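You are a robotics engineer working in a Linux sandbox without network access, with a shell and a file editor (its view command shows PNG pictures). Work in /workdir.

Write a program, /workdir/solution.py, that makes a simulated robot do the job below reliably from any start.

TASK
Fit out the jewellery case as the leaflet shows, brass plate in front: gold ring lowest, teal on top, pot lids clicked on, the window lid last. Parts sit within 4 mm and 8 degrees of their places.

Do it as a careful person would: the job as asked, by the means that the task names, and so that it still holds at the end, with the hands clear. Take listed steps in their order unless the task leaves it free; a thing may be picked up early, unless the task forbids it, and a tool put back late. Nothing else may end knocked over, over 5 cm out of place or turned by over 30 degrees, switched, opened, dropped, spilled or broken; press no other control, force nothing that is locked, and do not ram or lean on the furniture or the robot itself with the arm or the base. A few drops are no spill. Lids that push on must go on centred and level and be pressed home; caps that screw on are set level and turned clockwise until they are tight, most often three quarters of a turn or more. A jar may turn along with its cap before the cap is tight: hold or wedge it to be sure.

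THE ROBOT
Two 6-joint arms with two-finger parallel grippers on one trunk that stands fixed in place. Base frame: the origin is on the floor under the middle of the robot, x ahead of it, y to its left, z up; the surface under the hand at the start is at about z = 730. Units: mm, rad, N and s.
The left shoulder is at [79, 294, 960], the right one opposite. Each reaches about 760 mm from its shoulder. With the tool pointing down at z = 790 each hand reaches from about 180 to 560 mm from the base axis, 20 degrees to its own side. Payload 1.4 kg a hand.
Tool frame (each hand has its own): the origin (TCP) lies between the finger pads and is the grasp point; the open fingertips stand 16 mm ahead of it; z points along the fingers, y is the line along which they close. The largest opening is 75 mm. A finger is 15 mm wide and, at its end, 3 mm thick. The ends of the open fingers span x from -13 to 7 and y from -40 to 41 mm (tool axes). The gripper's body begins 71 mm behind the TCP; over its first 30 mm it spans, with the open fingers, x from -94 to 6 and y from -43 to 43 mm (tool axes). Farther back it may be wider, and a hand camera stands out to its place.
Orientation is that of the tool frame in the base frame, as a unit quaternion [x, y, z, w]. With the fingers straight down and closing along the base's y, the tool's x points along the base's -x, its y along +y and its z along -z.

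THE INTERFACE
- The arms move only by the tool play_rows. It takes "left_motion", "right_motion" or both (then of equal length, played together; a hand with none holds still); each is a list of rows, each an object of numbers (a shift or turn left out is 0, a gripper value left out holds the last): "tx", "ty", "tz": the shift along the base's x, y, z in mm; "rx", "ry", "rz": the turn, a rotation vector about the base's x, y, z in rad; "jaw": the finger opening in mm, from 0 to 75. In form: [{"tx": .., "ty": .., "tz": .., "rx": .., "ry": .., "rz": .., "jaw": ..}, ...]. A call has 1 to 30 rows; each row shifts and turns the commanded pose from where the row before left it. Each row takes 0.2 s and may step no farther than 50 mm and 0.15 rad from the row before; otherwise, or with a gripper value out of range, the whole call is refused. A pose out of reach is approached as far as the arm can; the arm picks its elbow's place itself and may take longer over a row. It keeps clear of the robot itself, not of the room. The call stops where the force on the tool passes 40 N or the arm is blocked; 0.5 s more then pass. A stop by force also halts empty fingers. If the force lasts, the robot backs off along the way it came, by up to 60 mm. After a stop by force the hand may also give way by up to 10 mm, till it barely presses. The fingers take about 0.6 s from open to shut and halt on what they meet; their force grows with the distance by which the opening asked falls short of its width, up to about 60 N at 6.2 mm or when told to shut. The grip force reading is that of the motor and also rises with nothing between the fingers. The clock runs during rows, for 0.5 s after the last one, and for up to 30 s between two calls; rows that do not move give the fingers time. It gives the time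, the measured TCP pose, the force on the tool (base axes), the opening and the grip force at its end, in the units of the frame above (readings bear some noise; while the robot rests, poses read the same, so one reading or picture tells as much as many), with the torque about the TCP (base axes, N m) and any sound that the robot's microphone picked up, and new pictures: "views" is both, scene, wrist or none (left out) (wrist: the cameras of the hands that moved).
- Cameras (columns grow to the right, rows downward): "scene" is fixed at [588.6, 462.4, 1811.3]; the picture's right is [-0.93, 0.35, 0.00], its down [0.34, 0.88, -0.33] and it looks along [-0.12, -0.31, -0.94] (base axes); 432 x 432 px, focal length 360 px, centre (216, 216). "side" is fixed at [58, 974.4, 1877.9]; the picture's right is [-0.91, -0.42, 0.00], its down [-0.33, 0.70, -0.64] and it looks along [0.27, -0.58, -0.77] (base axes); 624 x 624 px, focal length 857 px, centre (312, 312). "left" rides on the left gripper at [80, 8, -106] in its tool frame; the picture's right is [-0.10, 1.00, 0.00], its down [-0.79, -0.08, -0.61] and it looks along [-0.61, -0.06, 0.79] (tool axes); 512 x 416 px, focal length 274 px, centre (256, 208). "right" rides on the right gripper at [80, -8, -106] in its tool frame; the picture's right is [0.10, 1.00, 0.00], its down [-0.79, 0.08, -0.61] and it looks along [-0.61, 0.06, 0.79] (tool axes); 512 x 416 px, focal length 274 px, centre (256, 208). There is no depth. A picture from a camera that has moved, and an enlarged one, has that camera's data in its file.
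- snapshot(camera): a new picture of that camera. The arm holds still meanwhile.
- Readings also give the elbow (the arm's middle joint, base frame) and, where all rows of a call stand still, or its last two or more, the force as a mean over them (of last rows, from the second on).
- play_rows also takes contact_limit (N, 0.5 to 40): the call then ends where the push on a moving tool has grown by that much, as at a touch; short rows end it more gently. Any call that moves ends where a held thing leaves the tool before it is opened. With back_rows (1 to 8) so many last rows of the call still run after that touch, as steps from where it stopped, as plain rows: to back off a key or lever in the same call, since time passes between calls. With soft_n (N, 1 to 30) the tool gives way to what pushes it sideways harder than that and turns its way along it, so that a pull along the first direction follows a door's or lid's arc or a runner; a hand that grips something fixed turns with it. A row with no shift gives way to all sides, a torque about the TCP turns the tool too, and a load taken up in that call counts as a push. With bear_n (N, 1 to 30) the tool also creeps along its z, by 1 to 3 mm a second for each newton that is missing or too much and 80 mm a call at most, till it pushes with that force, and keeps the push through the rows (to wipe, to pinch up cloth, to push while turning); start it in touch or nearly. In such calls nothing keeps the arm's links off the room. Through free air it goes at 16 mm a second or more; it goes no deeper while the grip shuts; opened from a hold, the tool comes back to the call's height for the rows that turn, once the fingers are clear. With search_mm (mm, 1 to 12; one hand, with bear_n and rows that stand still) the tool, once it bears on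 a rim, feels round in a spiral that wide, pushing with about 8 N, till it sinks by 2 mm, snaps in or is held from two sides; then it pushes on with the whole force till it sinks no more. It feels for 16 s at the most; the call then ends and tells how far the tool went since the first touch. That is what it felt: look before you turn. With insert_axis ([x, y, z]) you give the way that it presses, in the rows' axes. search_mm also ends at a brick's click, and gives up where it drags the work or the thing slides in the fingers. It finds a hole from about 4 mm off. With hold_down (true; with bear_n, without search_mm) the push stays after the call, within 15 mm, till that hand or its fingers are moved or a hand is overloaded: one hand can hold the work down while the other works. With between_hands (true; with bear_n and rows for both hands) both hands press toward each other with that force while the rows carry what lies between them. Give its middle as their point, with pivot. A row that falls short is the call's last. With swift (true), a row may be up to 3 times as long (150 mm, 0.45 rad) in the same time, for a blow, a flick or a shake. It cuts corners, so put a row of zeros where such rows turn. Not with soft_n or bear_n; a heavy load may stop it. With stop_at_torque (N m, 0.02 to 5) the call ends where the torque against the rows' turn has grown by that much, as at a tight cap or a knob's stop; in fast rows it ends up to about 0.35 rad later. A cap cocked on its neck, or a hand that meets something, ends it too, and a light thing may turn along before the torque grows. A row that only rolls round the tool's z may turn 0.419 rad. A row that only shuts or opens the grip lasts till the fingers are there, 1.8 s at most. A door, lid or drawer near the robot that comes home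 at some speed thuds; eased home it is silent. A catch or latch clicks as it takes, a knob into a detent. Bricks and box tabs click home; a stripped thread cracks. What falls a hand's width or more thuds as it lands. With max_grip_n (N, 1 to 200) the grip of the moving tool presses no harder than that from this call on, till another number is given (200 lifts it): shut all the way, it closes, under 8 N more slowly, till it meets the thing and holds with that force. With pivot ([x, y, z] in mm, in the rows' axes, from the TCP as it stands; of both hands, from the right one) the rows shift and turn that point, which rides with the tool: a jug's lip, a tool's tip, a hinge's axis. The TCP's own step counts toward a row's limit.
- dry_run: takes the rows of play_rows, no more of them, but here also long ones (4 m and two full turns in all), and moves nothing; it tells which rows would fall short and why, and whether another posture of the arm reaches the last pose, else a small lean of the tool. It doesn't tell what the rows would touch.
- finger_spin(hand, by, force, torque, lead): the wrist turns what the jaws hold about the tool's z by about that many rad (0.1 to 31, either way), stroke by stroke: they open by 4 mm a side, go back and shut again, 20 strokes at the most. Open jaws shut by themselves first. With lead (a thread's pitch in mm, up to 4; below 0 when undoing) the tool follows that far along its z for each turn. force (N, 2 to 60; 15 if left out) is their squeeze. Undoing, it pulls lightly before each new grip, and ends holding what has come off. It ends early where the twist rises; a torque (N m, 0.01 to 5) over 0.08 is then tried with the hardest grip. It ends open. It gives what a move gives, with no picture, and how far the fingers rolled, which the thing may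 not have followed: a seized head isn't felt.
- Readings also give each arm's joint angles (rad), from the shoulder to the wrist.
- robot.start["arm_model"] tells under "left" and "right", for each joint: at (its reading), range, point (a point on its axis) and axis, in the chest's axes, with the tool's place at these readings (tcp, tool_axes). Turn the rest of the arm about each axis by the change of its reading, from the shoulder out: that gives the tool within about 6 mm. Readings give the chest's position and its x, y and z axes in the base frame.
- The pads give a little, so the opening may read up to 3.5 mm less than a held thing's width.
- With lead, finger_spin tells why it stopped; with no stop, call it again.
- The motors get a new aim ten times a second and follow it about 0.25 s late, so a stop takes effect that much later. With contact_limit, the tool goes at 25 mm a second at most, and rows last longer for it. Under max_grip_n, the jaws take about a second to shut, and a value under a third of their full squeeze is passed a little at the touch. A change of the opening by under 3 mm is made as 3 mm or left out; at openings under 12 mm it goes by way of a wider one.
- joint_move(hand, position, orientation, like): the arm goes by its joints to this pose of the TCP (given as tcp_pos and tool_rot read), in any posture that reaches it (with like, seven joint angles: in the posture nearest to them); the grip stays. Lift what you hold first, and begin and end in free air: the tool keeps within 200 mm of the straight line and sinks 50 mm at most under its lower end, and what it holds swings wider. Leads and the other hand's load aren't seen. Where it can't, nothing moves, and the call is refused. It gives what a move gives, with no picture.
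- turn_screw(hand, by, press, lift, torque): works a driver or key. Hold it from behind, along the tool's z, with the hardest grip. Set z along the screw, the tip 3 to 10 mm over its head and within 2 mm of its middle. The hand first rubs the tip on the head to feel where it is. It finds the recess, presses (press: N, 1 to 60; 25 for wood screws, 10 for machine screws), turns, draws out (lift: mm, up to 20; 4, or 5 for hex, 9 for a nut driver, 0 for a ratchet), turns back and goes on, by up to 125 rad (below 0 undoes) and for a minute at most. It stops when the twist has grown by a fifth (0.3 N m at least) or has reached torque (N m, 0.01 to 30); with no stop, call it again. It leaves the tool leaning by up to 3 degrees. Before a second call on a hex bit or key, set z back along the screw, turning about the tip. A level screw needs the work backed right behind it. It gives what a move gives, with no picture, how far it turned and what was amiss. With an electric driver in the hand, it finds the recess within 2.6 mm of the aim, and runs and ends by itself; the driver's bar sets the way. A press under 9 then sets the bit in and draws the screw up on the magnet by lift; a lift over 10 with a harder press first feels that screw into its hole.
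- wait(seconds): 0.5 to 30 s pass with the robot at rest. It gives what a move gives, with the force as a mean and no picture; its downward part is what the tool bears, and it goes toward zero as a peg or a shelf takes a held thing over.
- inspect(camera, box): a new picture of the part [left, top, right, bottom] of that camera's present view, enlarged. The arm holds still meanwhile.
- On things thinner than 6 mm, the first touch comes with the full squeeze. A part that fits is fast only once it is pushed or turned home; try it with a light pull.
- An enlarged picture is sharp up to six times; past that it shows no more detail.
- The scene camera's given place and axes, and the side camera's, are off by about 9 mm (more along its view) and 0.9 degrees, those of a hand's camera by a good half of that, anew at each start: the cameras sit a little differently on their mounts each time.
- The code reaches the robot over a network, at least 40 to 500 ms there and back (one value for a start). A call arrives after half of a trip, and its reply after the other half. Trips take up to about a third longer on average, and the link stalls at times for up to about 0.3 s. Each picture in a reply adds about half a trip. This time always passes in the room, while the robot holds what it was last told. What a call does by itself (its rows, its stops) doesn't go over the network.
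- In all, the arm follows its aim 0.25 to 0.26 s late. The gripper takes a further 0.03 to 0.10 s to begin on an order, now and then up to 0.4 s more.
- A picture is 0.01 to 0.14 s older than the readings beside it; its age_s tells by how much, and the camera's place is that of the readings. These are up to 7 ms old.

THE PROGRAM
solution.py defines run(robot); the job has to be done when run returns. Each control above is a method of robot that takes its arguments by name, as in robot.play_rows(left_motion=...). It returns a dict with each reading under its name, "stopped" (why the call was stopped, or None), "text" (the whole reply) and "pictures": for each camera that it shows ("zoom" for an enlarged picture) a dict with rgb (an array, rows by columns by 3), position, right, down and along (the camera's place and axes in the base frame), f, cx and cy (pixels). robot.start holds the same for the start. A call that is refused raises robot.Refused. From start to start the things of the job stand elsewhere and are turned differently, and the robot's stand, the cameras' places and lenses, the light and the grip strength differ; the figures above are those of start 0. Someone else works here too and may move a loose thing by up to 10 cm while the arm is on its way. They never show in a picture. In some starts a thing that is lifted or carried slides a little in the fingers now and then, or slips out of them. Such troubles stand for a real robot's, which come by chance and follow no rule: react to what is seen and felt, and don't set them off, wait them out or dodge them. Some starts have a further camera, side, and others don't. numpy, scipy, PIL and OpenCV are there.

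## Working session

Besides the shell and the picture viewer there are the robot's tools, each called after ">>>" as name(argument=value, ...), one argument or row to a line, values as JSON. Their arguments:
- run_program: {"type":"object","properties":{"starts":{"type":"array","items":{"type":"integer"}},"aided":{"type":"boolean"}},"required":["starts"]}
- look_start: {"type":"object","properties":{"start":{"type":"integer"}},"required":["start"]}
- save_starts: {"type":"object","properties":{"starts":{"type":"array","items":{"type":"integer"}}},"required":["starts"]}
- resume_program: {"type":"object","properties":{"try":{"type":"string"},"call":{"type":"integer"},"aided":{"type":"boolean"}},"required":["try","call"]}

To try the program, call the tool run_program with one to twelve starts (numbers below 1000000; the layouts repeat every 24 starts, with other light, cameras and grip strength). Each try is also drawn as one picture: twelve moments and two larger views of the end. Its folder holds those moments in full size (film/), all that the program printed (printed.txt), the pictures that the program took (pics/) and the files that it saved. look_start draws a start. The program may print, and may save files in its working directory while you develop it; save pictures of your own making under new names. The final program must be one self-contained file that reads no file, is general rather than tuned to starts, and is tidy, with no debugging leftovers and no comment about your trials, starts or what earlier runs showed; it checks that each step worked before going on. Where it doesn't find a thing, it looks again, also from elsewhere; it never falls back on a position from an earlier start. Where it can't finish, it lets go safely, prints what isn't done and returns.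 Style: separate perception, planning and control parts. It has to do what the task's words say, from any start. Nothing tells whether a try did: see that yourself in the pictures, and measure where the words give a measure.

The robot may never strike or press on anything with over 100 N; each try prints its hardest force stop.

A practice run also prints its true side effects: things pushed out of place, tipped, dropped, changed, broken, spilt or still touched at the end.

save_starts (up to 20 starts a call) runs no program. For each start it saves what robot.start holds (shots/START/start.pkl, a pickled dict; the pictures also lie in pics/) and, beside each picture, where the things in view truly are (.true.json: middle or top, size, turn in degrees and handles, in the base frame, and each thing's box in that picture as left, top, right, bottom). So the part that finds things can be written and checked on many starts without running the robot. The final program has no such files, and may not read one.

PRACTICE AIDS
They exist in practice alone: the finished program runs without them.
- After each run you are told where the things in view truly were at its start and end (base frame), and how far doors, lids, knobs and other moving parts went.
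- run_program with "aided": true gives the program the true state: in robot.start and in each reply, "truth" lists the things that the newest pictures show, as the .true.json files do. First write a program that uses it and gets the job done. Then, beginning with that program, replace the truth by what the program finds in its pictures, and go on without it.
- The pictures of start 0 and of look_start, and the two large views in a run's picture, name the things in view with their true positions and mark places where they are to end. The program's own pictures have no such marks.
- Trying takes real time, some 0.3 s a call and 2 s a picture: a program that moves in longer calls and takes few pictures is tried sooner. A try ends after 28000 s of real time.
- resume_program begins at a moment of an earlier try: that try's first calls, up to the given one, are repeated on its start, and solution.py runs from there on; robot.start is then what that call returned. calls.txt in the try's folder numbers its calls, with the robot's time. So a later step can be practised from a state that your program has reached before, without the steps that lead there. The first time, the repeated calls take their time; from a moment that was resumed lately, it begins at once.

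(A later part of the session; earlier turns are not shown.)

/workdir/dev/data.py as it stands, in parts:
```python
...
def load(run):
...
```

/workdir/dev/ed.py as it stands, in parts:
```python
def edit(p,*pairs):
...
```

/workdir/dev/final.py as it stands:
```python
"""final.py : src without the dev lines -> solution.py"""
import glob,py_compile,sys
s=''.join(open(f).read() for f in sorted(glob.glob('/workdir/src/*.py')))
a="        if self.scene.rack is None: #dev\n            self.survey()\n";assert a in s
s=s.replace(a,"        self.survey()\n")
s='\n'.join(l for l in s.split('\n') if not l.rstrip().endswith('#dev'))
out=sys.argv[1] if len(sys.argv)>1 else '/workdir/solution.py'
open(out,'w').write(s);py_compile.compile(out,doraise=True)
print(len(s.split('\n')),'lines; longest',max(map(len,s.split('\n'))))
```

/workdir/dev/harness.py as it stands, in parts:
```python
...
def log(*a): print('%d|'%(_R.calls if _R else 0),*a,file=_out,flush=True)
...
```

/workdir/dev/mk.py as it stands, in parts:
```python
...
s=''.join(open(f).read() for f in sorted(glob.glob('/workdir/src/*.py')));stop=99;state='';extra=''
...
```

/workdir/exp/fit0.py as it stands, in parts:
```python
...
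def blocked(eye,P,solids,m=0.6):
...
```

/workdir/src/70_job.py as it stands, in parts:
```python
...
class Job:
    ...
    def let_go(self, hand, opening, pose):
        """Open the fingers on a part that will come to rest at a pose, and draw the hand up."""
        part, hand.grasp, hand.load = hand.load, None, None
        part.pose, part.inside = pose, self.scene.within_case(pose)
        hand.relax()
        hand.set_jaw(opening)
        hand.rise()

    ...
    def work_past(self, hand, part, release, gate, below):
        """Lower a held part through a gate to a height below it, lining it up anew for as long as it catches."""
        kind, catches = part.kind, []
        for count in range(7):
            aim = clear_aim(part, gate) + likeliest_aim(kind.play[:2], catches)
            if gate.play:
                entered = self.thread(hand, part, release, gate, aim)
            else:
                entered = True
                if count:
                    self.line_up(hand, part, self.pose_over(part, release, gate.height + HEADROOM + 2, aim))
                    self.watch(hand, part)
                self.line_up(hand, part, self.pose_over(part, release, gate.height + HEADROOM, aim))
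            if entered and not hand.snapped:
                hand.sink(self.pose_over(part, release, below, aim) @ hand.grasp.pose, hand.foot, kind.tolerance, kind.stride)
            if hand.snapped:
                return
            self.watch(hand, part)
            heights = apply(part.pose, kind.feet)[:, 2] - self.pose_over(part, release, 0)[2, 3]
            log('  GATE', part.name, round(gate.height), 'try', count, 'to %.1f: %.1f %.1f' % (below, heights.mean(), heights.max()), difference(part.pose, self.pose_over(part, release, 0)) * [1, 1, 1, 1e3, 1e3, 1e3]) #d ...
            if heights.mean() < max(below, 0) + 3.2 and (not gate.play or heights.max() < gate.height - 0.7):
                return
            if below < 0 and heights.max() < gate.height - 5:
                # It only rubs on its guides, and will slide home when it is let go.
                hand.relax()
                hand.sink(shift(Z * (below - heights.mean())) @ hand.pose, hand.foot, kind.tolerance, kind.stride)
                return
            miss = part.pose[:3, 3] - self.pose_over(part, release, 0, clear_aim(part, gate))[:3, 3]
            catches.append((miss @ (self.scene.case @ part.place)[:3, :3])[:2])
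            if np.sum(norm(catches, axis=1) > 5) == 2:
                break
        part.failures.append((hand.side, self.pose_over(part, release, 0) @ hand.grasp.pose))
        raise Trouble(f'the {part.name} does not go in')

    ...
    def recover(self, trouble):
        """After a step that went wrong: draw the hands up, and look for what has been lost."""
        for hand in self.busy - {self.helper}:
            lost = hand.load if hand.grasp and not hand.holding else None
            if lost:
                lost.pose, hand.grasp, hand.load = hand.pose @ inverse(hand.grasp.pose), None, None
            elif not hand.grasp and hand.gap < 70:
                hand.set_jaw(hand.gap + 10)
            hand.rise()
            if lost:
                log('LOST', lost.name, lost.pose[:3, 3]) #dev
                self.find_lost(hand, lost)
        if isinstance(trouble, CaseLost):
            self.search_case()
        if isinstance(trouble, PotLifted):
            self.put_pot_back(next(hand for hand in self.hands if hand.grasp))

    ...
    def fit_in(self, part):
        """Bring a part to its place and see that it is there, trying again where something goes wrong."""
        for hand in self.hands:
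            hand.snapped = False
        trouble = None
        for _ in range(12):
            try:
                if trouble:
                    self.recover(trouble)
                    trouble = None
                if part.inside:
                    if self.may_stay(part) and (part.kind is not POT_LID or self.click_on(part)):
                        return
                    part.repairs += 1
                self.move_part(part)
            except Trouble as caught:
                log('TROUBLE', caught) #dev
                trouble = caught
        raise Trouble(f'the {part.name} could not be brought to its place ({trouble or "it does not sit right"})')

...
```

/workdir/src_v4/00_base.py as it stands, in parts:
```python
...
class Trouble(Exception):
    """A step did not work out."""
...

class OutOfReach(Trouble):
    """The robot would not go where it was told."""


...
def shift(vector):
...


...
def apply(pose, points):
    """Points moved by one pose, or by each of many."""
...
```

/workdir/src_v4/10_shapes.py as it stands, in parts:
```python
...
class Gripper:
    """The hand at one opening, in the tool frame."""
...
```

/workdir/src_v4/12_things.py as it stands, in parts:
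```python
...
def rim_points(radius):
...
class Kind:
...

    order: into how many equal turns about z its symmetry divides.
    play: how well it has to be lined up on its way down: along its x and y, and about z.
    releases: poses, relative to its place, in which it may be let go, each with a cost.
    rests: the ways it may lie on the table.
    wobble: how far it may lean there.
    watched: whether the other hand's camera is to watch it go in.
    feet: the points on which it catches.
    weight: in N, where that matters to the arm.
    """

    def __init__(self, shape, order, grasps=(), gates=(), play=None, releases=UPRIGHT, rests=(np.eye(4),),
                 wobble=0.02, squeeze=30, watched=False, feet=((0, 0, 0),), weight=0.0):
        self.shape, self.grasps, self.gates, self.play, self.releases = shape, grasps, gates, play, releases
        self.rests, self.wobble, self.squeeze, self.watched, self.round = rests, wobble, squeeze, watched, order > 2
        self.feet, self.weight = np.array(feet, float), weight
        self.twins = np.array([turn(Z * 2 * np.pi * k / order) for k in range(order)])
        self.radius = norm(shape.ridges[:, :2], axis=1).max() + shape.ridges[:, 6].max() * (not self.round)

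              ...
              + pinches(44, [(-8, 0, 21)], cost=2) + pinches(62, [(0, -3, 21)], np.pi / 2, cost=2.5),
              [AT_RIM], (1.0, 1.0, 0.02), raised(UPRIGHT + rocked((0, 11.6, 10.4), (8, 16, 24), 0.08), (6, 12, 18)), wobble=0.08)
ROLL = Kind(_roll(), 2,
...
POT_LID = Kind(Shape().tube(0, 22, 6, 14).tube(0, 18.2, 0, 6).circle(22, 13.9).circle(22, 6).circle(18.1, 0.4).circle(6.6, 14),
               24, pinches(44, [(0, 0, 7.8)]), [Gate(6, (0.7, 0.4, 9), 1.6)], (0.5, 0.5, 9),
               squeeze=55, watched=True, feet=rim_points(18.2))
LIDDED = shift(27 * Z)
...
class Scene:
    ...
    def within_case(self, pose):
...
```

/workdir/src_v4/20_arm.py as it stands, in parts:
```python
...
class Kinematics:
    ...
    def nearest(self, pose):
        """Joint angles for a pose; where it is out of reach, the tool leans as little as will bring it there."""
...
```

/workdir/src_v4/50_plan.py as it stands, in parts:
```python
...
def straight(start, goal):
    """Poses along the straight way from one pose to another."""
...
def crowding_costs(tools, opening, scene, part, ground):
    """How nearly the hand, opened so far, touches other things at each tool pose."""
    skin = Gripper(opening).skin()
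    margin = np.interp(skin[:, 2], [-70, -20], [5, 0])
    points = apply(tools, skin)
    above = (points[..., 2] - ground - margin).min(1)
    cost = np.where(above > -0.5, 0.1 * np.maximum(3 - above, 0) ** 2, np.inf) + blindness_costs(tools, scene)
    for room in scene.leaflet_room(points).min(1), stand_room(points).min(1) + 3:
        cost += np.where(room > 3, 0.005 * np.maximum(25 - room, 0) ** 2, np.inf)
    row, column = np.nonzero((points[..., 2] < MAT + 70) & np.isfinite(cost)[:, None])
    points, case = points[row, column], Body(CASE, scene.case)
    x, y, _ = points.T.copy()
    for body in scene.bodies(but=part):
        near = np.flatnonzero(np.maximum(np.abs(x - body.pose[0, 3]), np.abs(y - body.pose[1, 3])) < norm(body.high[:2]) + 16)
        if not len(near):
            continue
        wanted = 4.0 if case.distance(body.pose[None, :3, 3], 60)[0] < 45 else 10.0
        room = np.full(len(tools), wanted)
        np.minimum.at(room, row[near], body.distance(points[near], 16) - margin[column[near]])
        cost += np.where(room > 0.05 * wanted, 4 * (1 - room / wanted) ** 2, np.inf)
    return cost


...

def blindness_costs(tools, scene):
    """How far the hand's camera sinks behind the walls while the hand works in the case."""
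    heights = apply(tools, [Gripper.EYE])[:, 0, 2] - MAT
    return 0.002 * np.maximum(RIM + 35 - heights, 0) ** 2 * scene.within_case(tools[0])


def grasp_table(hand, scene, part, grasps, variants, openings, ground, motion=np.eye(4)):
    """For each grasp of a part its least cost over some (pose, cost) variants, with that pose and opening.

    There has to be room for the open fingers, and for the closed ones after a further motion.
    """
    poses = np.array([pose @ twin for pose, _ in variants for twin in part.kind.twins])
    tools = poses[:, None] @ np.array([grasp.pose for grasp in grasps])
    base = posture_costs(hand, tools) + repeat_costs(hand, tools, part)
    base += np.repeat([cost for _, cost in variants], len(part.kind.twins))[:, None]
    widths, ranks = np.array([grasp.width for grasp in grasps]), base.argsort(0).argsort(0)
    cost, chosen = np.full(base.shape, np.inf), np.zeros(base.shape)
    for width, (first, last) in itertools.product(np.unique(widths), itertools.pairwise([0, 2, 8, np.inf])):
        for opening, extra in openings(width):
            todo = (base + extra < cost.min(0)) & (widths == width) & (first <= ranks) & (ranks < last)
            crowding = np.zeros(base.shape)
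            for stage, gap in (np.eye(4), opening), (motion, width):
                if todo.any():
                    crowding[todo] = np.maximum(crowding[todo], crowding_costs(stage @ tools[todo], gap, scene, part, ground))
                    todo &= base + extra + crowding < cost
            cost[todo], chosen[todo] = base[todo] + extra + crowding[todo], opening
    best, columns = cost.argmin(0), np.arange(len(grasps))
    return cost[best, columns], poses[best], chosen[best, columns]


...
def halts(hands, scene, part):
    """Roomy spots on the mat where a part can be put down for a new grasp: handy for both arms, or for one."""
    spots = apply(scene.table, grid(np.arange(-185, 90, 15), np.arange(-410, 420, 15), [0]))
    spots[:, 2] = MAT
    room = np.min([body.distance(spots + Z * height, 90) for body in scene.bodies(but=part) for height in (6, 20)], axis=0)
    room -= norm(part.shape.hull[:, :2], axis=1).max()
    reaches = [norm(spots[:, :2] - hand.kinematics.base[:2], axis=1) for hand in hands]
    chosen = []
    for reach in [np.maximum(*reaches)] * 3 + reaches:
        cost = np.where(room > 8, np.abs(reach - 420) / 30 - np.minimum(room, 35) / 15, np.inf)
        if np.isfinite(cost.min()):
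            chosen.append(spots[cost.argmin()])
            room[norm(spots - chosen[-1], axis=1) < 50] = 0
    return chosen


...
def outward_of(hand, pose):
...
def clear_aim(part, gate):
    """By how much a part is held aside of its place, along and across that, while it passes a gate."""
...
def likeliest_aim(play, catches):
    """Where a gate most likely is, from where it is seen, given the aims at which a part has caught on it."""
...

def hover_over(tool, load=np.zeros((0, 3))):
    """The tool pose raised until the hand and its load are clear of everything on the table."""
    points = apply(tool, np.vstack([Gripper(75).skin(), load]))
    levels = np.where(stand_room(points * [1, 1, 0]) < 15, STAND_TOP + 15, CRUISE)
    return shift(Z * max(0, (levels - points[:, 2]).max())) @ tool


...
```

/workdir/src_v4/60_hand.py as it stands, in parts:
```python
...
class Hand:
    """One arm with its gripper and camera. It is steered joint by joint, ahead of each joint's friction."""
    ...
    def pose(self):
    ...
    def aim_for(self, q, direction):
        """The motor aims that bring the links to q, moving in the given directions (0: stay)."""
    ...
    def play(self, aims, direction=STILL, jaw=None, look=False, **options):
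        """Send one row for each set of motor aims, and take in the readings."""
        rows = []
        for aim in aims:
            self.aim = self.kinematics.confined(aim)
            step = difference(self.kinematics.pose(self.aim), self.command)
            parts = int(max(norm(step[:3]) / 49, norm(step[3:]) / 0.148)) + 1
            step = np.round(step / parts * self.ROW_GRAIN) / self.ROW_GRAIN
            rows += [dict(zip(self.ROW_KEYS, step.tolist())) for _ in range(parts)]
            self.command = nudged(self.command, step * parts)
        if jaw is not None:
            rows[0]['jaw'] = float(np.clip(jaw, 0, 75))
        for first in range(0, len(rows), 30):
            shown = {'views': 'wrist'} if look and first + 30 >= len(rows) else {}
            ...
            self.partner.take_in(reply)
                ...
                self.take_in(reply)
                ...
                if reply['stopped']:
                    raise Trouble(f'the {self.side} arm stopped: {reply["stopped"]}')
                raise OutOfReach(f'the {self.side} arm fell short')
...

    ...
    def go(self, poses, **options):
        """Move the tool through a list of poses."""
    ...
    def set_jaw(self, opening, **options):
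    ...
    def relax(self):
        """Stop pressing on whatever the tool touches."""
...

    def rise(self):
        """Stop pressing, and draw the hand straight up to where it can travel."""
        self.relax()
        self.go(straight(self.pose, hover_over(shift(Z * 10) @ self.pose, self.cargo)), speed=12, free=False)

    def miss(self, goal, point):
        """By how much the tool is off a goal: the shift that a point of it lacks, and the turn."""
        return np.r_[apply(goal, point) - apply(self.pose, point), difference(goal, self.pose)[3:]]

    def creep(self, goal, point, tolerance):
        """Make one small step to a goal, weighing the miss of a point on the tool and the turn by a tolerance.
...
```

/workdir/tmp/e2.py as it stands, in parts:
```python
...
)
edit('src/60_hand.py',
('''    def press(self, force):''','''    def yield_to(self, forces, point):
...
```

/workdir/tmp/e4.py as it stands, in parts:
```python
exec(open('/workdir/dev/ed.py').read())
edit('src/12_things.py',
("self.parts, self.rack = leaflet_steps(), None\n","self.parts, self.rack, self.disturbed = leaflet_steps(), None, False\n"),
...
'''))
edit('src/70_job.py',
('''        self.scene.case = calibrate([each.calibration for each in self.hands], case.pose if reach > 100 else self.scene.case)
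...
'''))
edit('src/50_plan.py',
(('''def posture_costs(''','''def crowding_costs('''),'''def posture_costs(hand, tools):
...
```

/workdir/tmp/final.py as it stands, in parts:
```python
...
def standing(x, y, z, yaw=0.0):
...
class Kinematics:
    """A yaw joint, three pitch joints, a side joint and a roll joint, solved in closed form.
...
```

```bash
cd /workdir; cat > tmp/e1.py <<'E'
exec(open('/workdir/dev/ed.py').read())
edit('src/00_base.py',('''class OutOfReach(Trouble):''','''class Blocked(Trouble):
    """The robot has stopped a move because something was in the way."""


class OutOfReach(Trouble):'''))
edit('src/12_things.py',('''    weight: in N, where that matters to the arm.
''','''    weight: in N, where that matters to the arm.
    proud: how far above its goal it may be held up and still count as in.
'''),('feet=((0, 0, 0),), weight=0.0):','feet=((0, 0, 0),), weight=0.0, proud=3.2):'),
('self.feet, self.weight = np.array(feet, float), weight','self.feet, self.weight, self.proud = np.array(feet, float), weight, proud'),
('(6, 12, 18)), wobble=0.08)','(6, 12, 18)), wobble=0.08, proud=7)'),
('squeeze=55, watched=True, feet=rim_points(18.2))','squeeze=55, watched=True, feet=rim_points(18.2), proud=4.9)'))
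edit('src/50_plan.py',('''def hover_over(''','''def plug_aim(hand, place, count):
    """Where to aim a pot lid that has caught so many times: mostly to either side of its swing, where it has the least play."""
    outward, (along, across) = outward_of(hand, place), [(0, 0), (0, 0), (0.2, 0.9), (0.2, -0.9), (1, 0), (0.4, -1.5), (0.4, 1.5)][count]
    return ((along * outward + across * np.cross(Z, outward)) @ place[:3, :3])[:2]


def hover_over('''))
edit('src/60_hand.py',('''                    raise Trouble(f'the {self.side} arm stopped''','''                    raise Blocked(f'the {self.side} arm stopped'''),
(('    def rise(self):','    def miss('),'''    def rise(self):
        """Stop pressing, and draw the hand up to where it can travel: straight, or away from the robot if that is blocked."""
        with contextlib.suppress(Blocked):
            self.relax()
        for outward in (0, 0, 25, 60):
            with contextlib.suppress(Blocked):
                return self.go(straight(self.pose, hover_over(shift([outward, 0, 10]) @ self.pose, self.cargo)), speed=12, free=False)
        raise Blocked(f'the {self.side} arm cannot be raised')

'''))
edit('src/70_job.py',('''        kind, catches = part.kind, []
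        for count in range(7):
            aim = clear_aim(part, gate) + likeliest_aim(kind.play[:2], catches)
''','''        kind, place, catches = part.kind, self.scene.case @ part.place, []
        for count in range(7):
            aim = plug_aim(hand, place, count) if kind is POT_LID else clear_aim(part, gate) + likeliest_aim(kind.play[:2], catches)
'''),('max(below, 0) + 3.2 and (not gate.play or heights','max(below, 0) + kind.proud and (not gate.play or kind is POT_LID or heights'),
('catches.append((miss @ (self.scene.case @ part.place)[:3, :3])[:2])','catches.append((miss @ place[:3, :3])[:2])'),
('''        hand.relax()
        hand.set_jaw(opening)
        hand.rise()''','''        with contextlib.suppress(Blocked):
            hand.relax()
        hand.set_jaw(opening)
        hand.rise()'''),
('''                hand.set_jaw(hand.gap + 10)
''','''                with contextlib.suppress(Blocked):
                    hand.set_jaw(hand.gap + 10)
'''))
E
python3 tmp/e1.py; cat > tmp/x1.py <<'E'
_play=Hand.play
def _p(s,*a,**k):
    try: return _play(s,*a,**k)
    except Blocked:
        r=s.reply;log('   BLOCKED',r['right_tcp_pos'],r['right_tool_rot'],r['right_finger_gap'],r['right_force'],r['right_joint angles'],r['left_tcp_pos'],r['left_elbow'],'true?',s.pose[:3,3])
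        if not hasattr(s,'_shot'):
            s._shot=1;_R.r.inspect(camera='scene',box=[200,60,380,240])
            for d in ({'tx':-3},{'tx':3},{'tz':3},{'tz':-3},{'ty':3},{'ty':-3}): log('   dry',d,_R.r.dry_run(right_motion=[d]*4)['text'][:300])
        raise
Hand.play=_p
E
python3 dev/mk.py stop=8 from=039_start165:7 tmp/x1.py
```

```text
resume /workdir/runs/039_start165 call 507
```

>>> resume_program(
  try="runs/039_start165",
  call=507,
)

```text
start 165: the program ran to its end; ended at 1330 s after 297 calls; force stops 0; side effects: none; picture: runs/041_start165/film.png
truly, at the start (base frame, mm): walnut jewellery case middle [443.0, 108.0, 764.0], turned -90.0 degrees; long divider middle [335.0, 389.0, 758.0], turned -90.0 degrees; short divider middle [295.0, 389.0, 758.0], turned -90.0 degrees; short divider middle [255.0, 390.0, 758.0], turned -90.0 degrees; pink ring roll middle [408.0, -300.0, 754.0], turned -94.0 degrees; pink ring roll middle [595.0, -152.0, 751.0], turned 76.0 degrees; pink ring roll middle [497.0, -77.0, 754.0], turned 133.0 degrees; blue watch pillow middle [497.0, -326.0, 754.0], turned 85.0 degrees; black ring post middle [226.0, 139.0, 758.0], turned 96.0 degrees; gold band ring middle [283.0, 69.0, 740.0], turned -90.0 degrees; silver band ring middle [283.0, 9.0, 740.0], turned -90.0 degrees; teal band ring middle [284.0, 129.0, 740.0], turned -90.0 degrees; white earring pot middle [390.0, -159.0, 752.0], turned -170.0 degrees; red earring pot middle [397.0, -251.0, 752.0], turned -90.0 degrees; green earring pot middle [415.0, -77.0, 752.0], turned 104.0 degrees; window lid middle [470.0, 388.0, 755.0], turned -90.0 degrees
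truly, at the end (base frame, mm): walnut jewellery case middle [442.0, 108.0, 764.0], turned -90.0 degrees; long divider middle [443.0, 108.0, 759.0], turned 90.0 degrees; short divider middle [443.0, 70.0, 759.0], turned 180.0 degrees; short divider middle [443.0, 146.0, 759.0], turned 180.0 degrees; pink ring roll middle [483.0, 208.0, 760.0], turned 92.0 degrees; pink ring roll middle [483.0, 186.0, 760.0], turned 90.0 degrees; pink ring roll middle [484.0, 162.0, 760.0], turned -89.0 degrees; blue watch pillow middle [482.0, 32.0, 760.0], turned -90.0 degrees; black ring post middle [483.0, 108.0, 764.0], turned 178.0 degrees; gold band ring middle [283.0, 69.0, 740.0], turned -90.0 degrees; silver band ring middle [283.0, 9.0, 740.0], turned -90.0 degrees; teal band ring middle [284.0, 129.0, 740.0], turned -90.0 degrees; white earring pot middle [390.0, -159.0, 752.0], turned -170.0 degrees; red earring pot middle [397.0, -251.0, 752.0], turned -90.0 degrees; green earring pot middle [415.0, -77.0, 752.0], turned 104.0 degrees; window lid middle [470.0, 388.0, 755.0], turned -90.0 degrees
dev stop
```

```bash
cd /workdir; grep -v "poise\|trim\|  case\|  onto" runs/041_start165/out.txt | cut -c1-330 | head -60; grep -c . runs/041_start165/out.txt; grep " plan\|TROUBLE\|END\|GATE" runs/041_start165/out.txt | cut -c1-150
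```

```text
507| === 7 ring roll  sim 0 real 1296 cpu 1
507|  plan ring roll R w21 o41 s39/45 halt(247,191)t0 c11.1
509|   spot ring roll 75 106 [-1.9  1.5 -2.3 -0.4  0.2 -0.5]
512|   spot ring roll 66 118 [ 0.2 -0.1 -0.0 -0.0 -0.6  0.1]
514|    sink 12.6 [-1.3 -0.7 -1.4 -0.3  1.0  5.2] 3.9
515|    sink 5.4 [ 0.4  0.0  1.1  4.4 -8.4  3.6] 2.7
516|    sink -0.1 [  0.4   0.1   0.1   8.6 -10.1  -2.1] 3.0
517|   gap 20.1 of 21 28.5
520|   load 55 52 [   4.8    0.3    4.8    7.5  217.5   13.4] gap 20.1
520|  replan ring roll R w21 o41 s45/58 h16 t0 c13.2
522|   load 67 109 [ -2.0  -0.2   0.9  -2.0 -31.2   1.8] gap 20.1
522|   line up [ -3.7  -2.9 -14.4   4.6  39.8 -12.8]
528|   load 62 121 [ -0.3  -0.1  -0.5   0.3 -18.7  -0.9] gap 20.1
528|   line up [ 1.0 -1.0 -0.9 -8.1  5.9 -1.3]
532|    sink 15.1 [ -0.2  -0.3  -3.8 -11.3  -2.4   6.2] 0.6
533|    sink 14.6 [ 0.4  0.8 -2.5 -6.3 -4.7  7.1] 1.7
534|    sink 5.8 [ 0.9  3.1  5.7  7.3 -8.2  5.8] 1.8
535|    sink 5.3 [-0.7  0.1 -4.0 -1.6 -2.2 -0.7] 1.5
536|    sink 1.0 [-0.7  0.5  1.3  0.4 -5.1 -0.9] 1.6
538|   load 62 116 [ 0.1 -0.2  0.0  3.9  1.7  1.1] gap 20.1
538|   GATE ring roll 34 try 0 to 21.2: 21.2 21.2 [-2.7 -0.6 21.2 -4.0 10.3 -0.6]
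538|   line up [  3.2   0.5  -0.0   4.0 -10.3   0.6]
541|    sink 14.7 [-1.1 -0.3 -1.4 -4.8 -6.4  0.5] 3.0
542|    sink 12.3 [-1.0 -0.5 -2.2 -6.8 -8.7  0.9] 2.8
543|    sink 6.0 [ -1.5   1.7   1.8  -2.9 -13.7   4.3] 1.0
544|    sink 3.9 [ -2.5  -0.4  -2.4  -8.1 -14.1   3.2] 1.4
545|    sink 2.1 [-0.9 -1.6 -2.1 -3.8 -4.0  9.4] 2.8
546|    sink -0.5 [-0.9 -0.5  0.5  7.1  3.3  5.8] 2.3
548|   load 43 35 [ -5.9  -0.4  -1.3 -26.8 -63.9 -14.3] gap 20.1
548|   GATE ring roll 18 try 0 to 3.2: 8.3 8.3 [  3.7  -0.2   8.3  -7.2 -67.1  24.8]
548|   line up [ -3.2   0.0  14.9   7.2  67.1 -24.8]
554|   load 62 138 [  2.6   1.1  -1.2   3.0 -53.9   7.3] gap 20.1
554|   line up [  1.5  -1.4  -1.0 -10.3  54.7   4.6]
558|    sink 14.9 [ -1.2  -2.3  -0.5 -14.5   9.6  -5.2] 2.7
559|    sink 11.2 [ 0.3  0.2 -0.8 -5.8  3.8 -5.3] 1.5
560|    sink 9.7 [ -4.5  -5.3  -2.9 -26.1  18.1  -6.5] 0.3
561|    sink 5.6 [ -4.5  -3.8  -0.4 -26.1  10.1   0.6] 0.1
562|    sink -2.8 [ -2.4  -2.0   3.9 -26.1  -0.1   0.9] -0.8
564|   load 65 87 [ 3.1  0.0 -3.8 -0.3  3.7 -3.3] gap 20.1
564|   GATE ring roll 18 try 1 to 3.2: 2.5 2.5 [-2.8  1.6  2.5 29.9  2.9  2.0]
564|   line up [  2.8  -1.6   0.7 -29.9  -2.9  -2.0]
568|    sink 5.9 [ -2.2  -7.4  -5.7 -34.3   9.4  -5.6] 4.1
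569|    sink 7.8 [ -2.5  -9.5  -4.9 -44.8  13.0  -2.1] 3.1
570|    sink 2.2 [  0.0  -5.7   2.6 -28.4   2.9  -2.1] 2.1
571|    sink -5.1 [ 3.1 -1.7  5.1 -4.2 -8.4 -5.9] 3.6
573|   load 60 79 [ 0.1 -0.1 -0.1 -0.5 -7.7 -1.5] gap 20.1
573|   GATE ring roll 0 try 0 to -1.0: 3.0 3.0 [ -8.2   4.4   3.0   8.3 -31.3  17.9]
579|  examine ring roll right 71 98 [-0.7  1.4 16.2  1.0 -1.8  1.9] 4.07
581|    off goal [ -0.0 -41.7  30.4 -14.6  -2.7   0.1]
581|    restart right [ 449.3  200.8  918.4]
584|  examine ring roll right 49 251 [ 0.7  2.5 16.0  3.2 -4.3  1.0] 4.01
584|  plan ring roll L w21 o31 s6/0 h16 t0 c7.4
593|    sink 11.9 [ 1.8  0.1 -0.6  1.7 -1.1 -1.0] -1.5
594|    sink 1.4 [ -0.0  -1.6   4.5 -11.9   1.5  -0.8] 1.8
595|    sink 1.1 [ -0.8  -1.3  -1.1 -10.9   4.5  -1.5] 3.0
596|   gap 20.1 of 21 29.0
600|   load 54 184 [-0.5 -0.3  2.0 14.4 -8.2 -8.4] gap 20.1
600|   line up [-2.5 -3.9 -8.7 -8.0 18.8  1.6]
606|   load 59 186 [ 0.0 -0.5 -0.0 22.4  2.1 -0.8] gap 20.1
606|   line up [-1.2 -2.0 -3.0  4.2 -1.6  3.3]
333
507|  plan ring roll R w21 o41 s39/45 halt(247,191)t0 c11.1
538|   GATE ring roll 34 try 0 to 21.2: 21.2 21.2 [-2.7 -0.6 21.2 -4.0 10.3 -0.6]
548|   GATE ring roll 18 try 0 to 3.2: 8.3 8.3 [  3.7  -0.2   8.3  -7.2 -67.1  24.8]
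564|   GATE ring roll 18 try 1 to 3.2: 2.5 2.5 [-2.8  1.6  2.5 29.9  2.9  2.0]
573|   GATE ring roll 0 try 0 to -1.0: 3.0 3.0 [ -8.2   4.4   3.0   8.3 -31.3  17.9]
584|  plan ring roll L w21 o31 s6/0 h16 t0 c7.4
613|   GATE ring roll 34 try 0 to 21.2: 23.6 23.6 [-4.0 -0.2 23.6 14.3 62.4 -9.1]
626|   GATE ring roll 18 try 0 to 3.2: 17.7 17.7 [ 0.3 -0.2 17.7 -6.6 23.3 -7.9]
640|   GATE ring roll 18 try 1 to 3.2: 18.1 18.1 [ 1.3 -1.4 18.1  7.0 12.0 -8.2]
655|   GATE ring roll 18 try 2 to 3.2: 16.4 16.4 [ 1.6  2.6 16.4 -8.7 -3.9 -4.2]
669|   GATE ring roll 18 try 3 to 3.2: 17.6 17.6 [  2.8  -1.6  17.6   8.8   6.1 -17.6]
681|   GATE ring roll 18 try 4 to 3.2: 16.0 16.0 [ 1.8  1.7 16.0  3.6 -1.5  2.9]
695|   GATE ring roll 18 try 5 to 3.2: 17.2 17.2 [ 0.1  1.4 17.2 18.1 -4.7 -8.6]
711|   GATE ring roll 18 try 6 to 3.2: 15.3 15.3 [  4.3   0.2  15.3  18.6  10.0   1.2]
711| TROUBLE the ring roll does not go in
727|   GATE ring roll 34 try 0 to 21.2: 21.6 21.6 [-4.1  0.5 21.6 11.5  9.8 -8.0]
739|   GATE ring roll 18 try 0 to 3.2: 11.1 11.1 [ 2.7 -0.9 11.1 -9.9 20.3  4.4]
756|   GATE ring roll 18 try 1 to 3.2: 13.4 13.4 [-0.5 -1.4 13.4 23.3 79.7 -9.9]
774|   GATE ring roll 18 try 2 to 3.2: 7.9 7.9 [ -0.3  -0.9   7.9   4.9 198.8 -27.5]
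788|   GATE ring roll 18 try 3 to 3.2: 5.2 5.2 [  1.0  -1.5   5.2   4.8  12.5 -11.5]
796|   GATE ring roll 0 try 0 to -1.0: 0.6 0.6 [ 0.8 -1.4  0.6 18.4 -0.7 -4.3]
804| END sim 1328 real 2108 cpu 61
```

```bash
cd /workdir; cp -r src src_v5; cat dev/plan24.py | head -50; cat > tmp/e2.py <<'E'
exec(open('/workdir/dev/ed.py').read())
edit('src/60_hand.py',(('    def rise(self):','    def miss('),'''    def rise(self):
        """Stop pressing, and draw the hand straight up to where it can travel; if it is blocked, it breaks away first."""
        for outward in (0, 15, 30, 30):
            with contextlib.suppress(Blocked):
                self.relax()
                return self.go(straight(self.pose, hover_over(shift(Z * 10) @ self.pose, self.cargo)), speed=12, free=False)
            with contextlib.suppress(Blocked):
                q = self.kinematics.nearest(shift([outward, 0, 25]) @ self.pose)
                self.play([self.aim_for(q, np.sign(q - self.q))] * 2)
        raise Blocked(f'the {self.side} arm cannot be raised')

'''))
edit('src/50_plan.py',(('def blindness_costs(','def grasp_table('),'''def camera_costs(tools, scene):
    """How near the hand's camera comes to the mat, and how far it sinks behind the walls while the hand works in the case."""
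    heights = apply(tools, [Gripper.EYE])[:, 0, 2] - MAT
    return 0.03 * np.maximum(36 - heights, 0) ** 2 + 0.002 * np.maximum(RIM + 35 - heights, 0) ** 2 * scene.within_case(tools[0])


'''),('+ blindness_costs(tools, scene)','+ camera_costs(tools, scene)'),
('''    """Roomy spots on the mat where a part can be put down for a new grasp: handy for both arms, or for one."""''',
'''    """Roomy spots on the mat, away from the stand, where a part can be put down for a new grasp: handy for both arms, or for one."""'''),
('''np.minimum(room, 35) / 15, np.inf)''','''np.minimum(room, 35) / 15 + np.maximum(285 - spots[:, 0], 0) / 12, np.inf)'''))
edit('src/70_job.py',("""                log('TROUBLE', caught) #dev
""","""                print(f'Trying again: {caught}.')
                log('TROUBLE', caught) #dev
"""))
E
python3 tmp/e2.py; (python3 dev/plan24.py 21 13 17 > tmp/p1.txt 2>&1 &  python3 dev/plan24.py 19 22 14 > tmp/p2.txt 2>&1; wait); cat tmp/p1.txt tmp/p2.txt | cut -c1-200 | grep -v "ring  \|divider\|lid"
```

```text
exec(open('/workdir/dev/lib.py').read())
class FH:
    def __init__(s,st,side): s.side=side;s.kinematics=Kinematics(st,side)
def scene_of(n):
    st=pickle.load(open(f'/workdir/shots/{n}/start.pkl','rb'));T={}
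    for f in glob.glob(f'/workdir/shots/{n}/pics/*.true.json'):
        for t in json.load(open(f))['things']: T[(t['name'],tuple(t['centre']))]=t
    T=list(T.values());c=[t for t in T if 'case' in t['name']][0]
    sc=Scene(standing(c['centre'][0]+1,c['centre'][1],MAT,(c['yaw']+90)*DEG))
    sc.rack=Body(RACK,sc.case@shift([-150,280,0]))
    for p in sc.parts:
        if p.kind is POT_LID: p.pose=sc.case@shift([-150,{'red':-185,'green':-272,'white':-358}[p.colour],0]);continue
        key={'ring post':'post','ring roll':'roll'}.get(p.name,p.name).split()
        t=[t for t in T if all(k in t['name'].split() for k in key)]
        if not t: print('missing',p.name);p.pose=sc.case@shift([-100,-300,0]);continue
        t=t[0];T.remove(t);yaw=t['yaw']*DEG+(np.pi/2 if p.kind in(ROLL,WINDOW_LID) else 0)
        p.pose=standing(*t['centre'][:2],t['foot_top_z'][0],yaw);p.racked='divider' in p.name
        if p.kind is ROLL and t['foot_top_z'][1]-t['foot_top_z'][0]<28: p.pose=p.pose@ROLL.rests[1]
    return st,sc
def describe(m,p,sc):
    t=p.pose@m.start@m.grasp.pose;g=(m.release if m.halt else destination(sc,p)@m.release)
    rel='halt(%d,%d)t%d'%(*g[:2,3],tilt_of(g)/DEG) if m.halt else 'h%d t%d'%(lowest(p.shape,m.release)+.5,tilt_of(m.release)/DEG+.5)
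    mis=min(norm(difference(m.start@tw,np.eye(4))[3:]) for tw in p.kind.twins)/DEG
    return '%s%s w%d o%d s%d/%d%s %s c%.1f'%(m.hand.side[0].upper(),'',m.grasp.width,m.opening,np.arccos(min(1,-t[2,2]))/DEG+.5,np.arccos(min(1,-(g@m.grasp.pose)[2,2]))/DEG+.5,' mis%d'%mis if mis>1 else '',rel,m.cost)+' b%.2f/%.2f'%tuple(m.hand.kinematics.solve(x)[0][2]-m.hand.kinematics.straight for x in(t,g@m.grasp.pose))
if __name__=='__main__':
  verbose=len(sys.argv)<4
  for n in map(int,sys.argv[1:]):
    st,sc=scene_of(n);hands=[FH(st,s) for s in('left','right')];t0=time.time();out=[];cnt=0
    order_by_reach(hands,sc)
    for p in sc.parts:
        line=[];c0=0
        try:
            for k in range(5):
                m=plan_move(hands,sc,p)
                while not m:
                    b=find_blocker(hands,sc,p)
                    if not b: raise Trouble()
                    mb=plan_move(hands,sc,b,aside=True);line.append('ASIDE '+b.name+' '+describe(mb,b,sc));b.pose=mb.release;c0=50;m=plan_move(hands,sc,p)
                line.append(describe(m,p,sc));cnt+=1;c0=max(c0,m.cost-4*m.halt)
                if not m.halt: break
                g=m.release
                if tilt_of(g)<.7: g=standing(*g[:2,3],MAT,yaw_of(g))
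                p.pose=g
        except Trouble as e: line.append('FAIL');c0=99
        p.pose=destination(sc,p);p.inside=True
        if verbose or c0>11: out.append('   %s: %s'%(p.name,' | '.join(line)))
    print(n,sc.case[:2,3],cnt,'moves %.0fs'%(time.time()-t0));print('\n'.join(out),flush=True)
21 [444. 108.] 21 moves 54s

13 [594. 123.] 25 moves 41s
   ring roll: R w36 o56 s30/30 halt(513,-272)t89 c16.0 b0.98/1.67 | R w71 o75 s30/48 halt(405,216)t12 c11.1 b0.96/1.03 | L w21 o41 s30/32 h0 t13 c2.2 b2.11/0.88
   ring roll: R w21 o41 s38/38 mis8 halt(405,216)t0 c18.6 b0.64/0.77 | L w21 o41 s30/30 h16 t0 c9.3 b2.00/0.78
17 [595.  88.] 23 moves 21s
   ring roll: R w21 o41 s38/38 halt(413,194)t0 c15.3 b0.93/0.75 | L w21 o41 s38/38 h16 t0 c10.9 b2.01/0.95
   pillow: ASIDE white pot R w44 o64 s15/15 halt(485,-318)t0 c3.2 b0.81/1.44 | R w62 o75 s50/50 mis10 halt(413,194)t0 c20.3 b0.65/1.23 | L w44 o64 s38/44 h18 t24 c9.2 b2.20/0.72
19 [605. 118.] 24 moves 28s
   ring roll: R w21 o41 s51/50 mis14 halt(465,188)t0 c21.7 b0.63/1.05 | L w21 o41 s38/38 h16 t0 c10.9 b1.79/0.95
22 [594. 125.] 23 moves 25s
   ring roll: R w21 o41 s45/45 mis9 halt(407,221)t0 c20.2 b0.68/0.96 | L w21 o41 s30/30 h16 t0 c9.4 b2.00/0.77
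14 [495. 130.] 20 moves 36s
   ring roll: R w71 o75 s45/45 halt(310,230)t0 c16.1 b0.89/1.27 | L w21 o41 s8/8 h16 t0 c6.3 b2.10/0.73
```

```bash
cd /workdir; python3 dev/plan24.py 21 | grep -i "halt\|FAIL" | cut -c1-200; python3 dev/final.py; python3 dev/lint.py 2>&1 | tail -5; cat > tmp/t.py <<'E'
exec(open('/workdir/dev/lib.py').read())
st=pickle.load(open('/workdir/shots/21/start.pkl','rb'))
class FH: kinematics=Kinematics(st,'left')
for c in range(7): print(plug_aim(FH,standing(400,150,760,0.1),c))
E
python3 tmp/t.py; grep -n "#dev\|log(" solution.py | head
```

```text
   ring roll: R w21 o31 s30/30 halt(289,208)t0 c6.8 b2.11/0.86 | L w21 o41 s8/15 h0 t13 c1.5 b2.18/1.05
   ring roll: R w21 o41 s23/23 halt(289,208)t0 c5.3 b1.31/0.83 | L w21 o41 s0/13 h0 t13 c1.5 b2.16/0.97
   ring roll: R w21 o41 s38/38 halt(289,208)t0 c11.4 b1.15/1.24 | L w21 o41 s0/0 h16 t0 c5.1 b2.16/0.87
2526 lines; longest 160
undefined set()
attrs {'_replace', 'dip', 'halt', 'parting'}
unused []
[0. 0.]
[0. 0.]
[0.6 0.7]
[-0.3 -0.9]
[ 0.9 -0.5]
[-0.4 -1.5]
[1.1 1.1]
```

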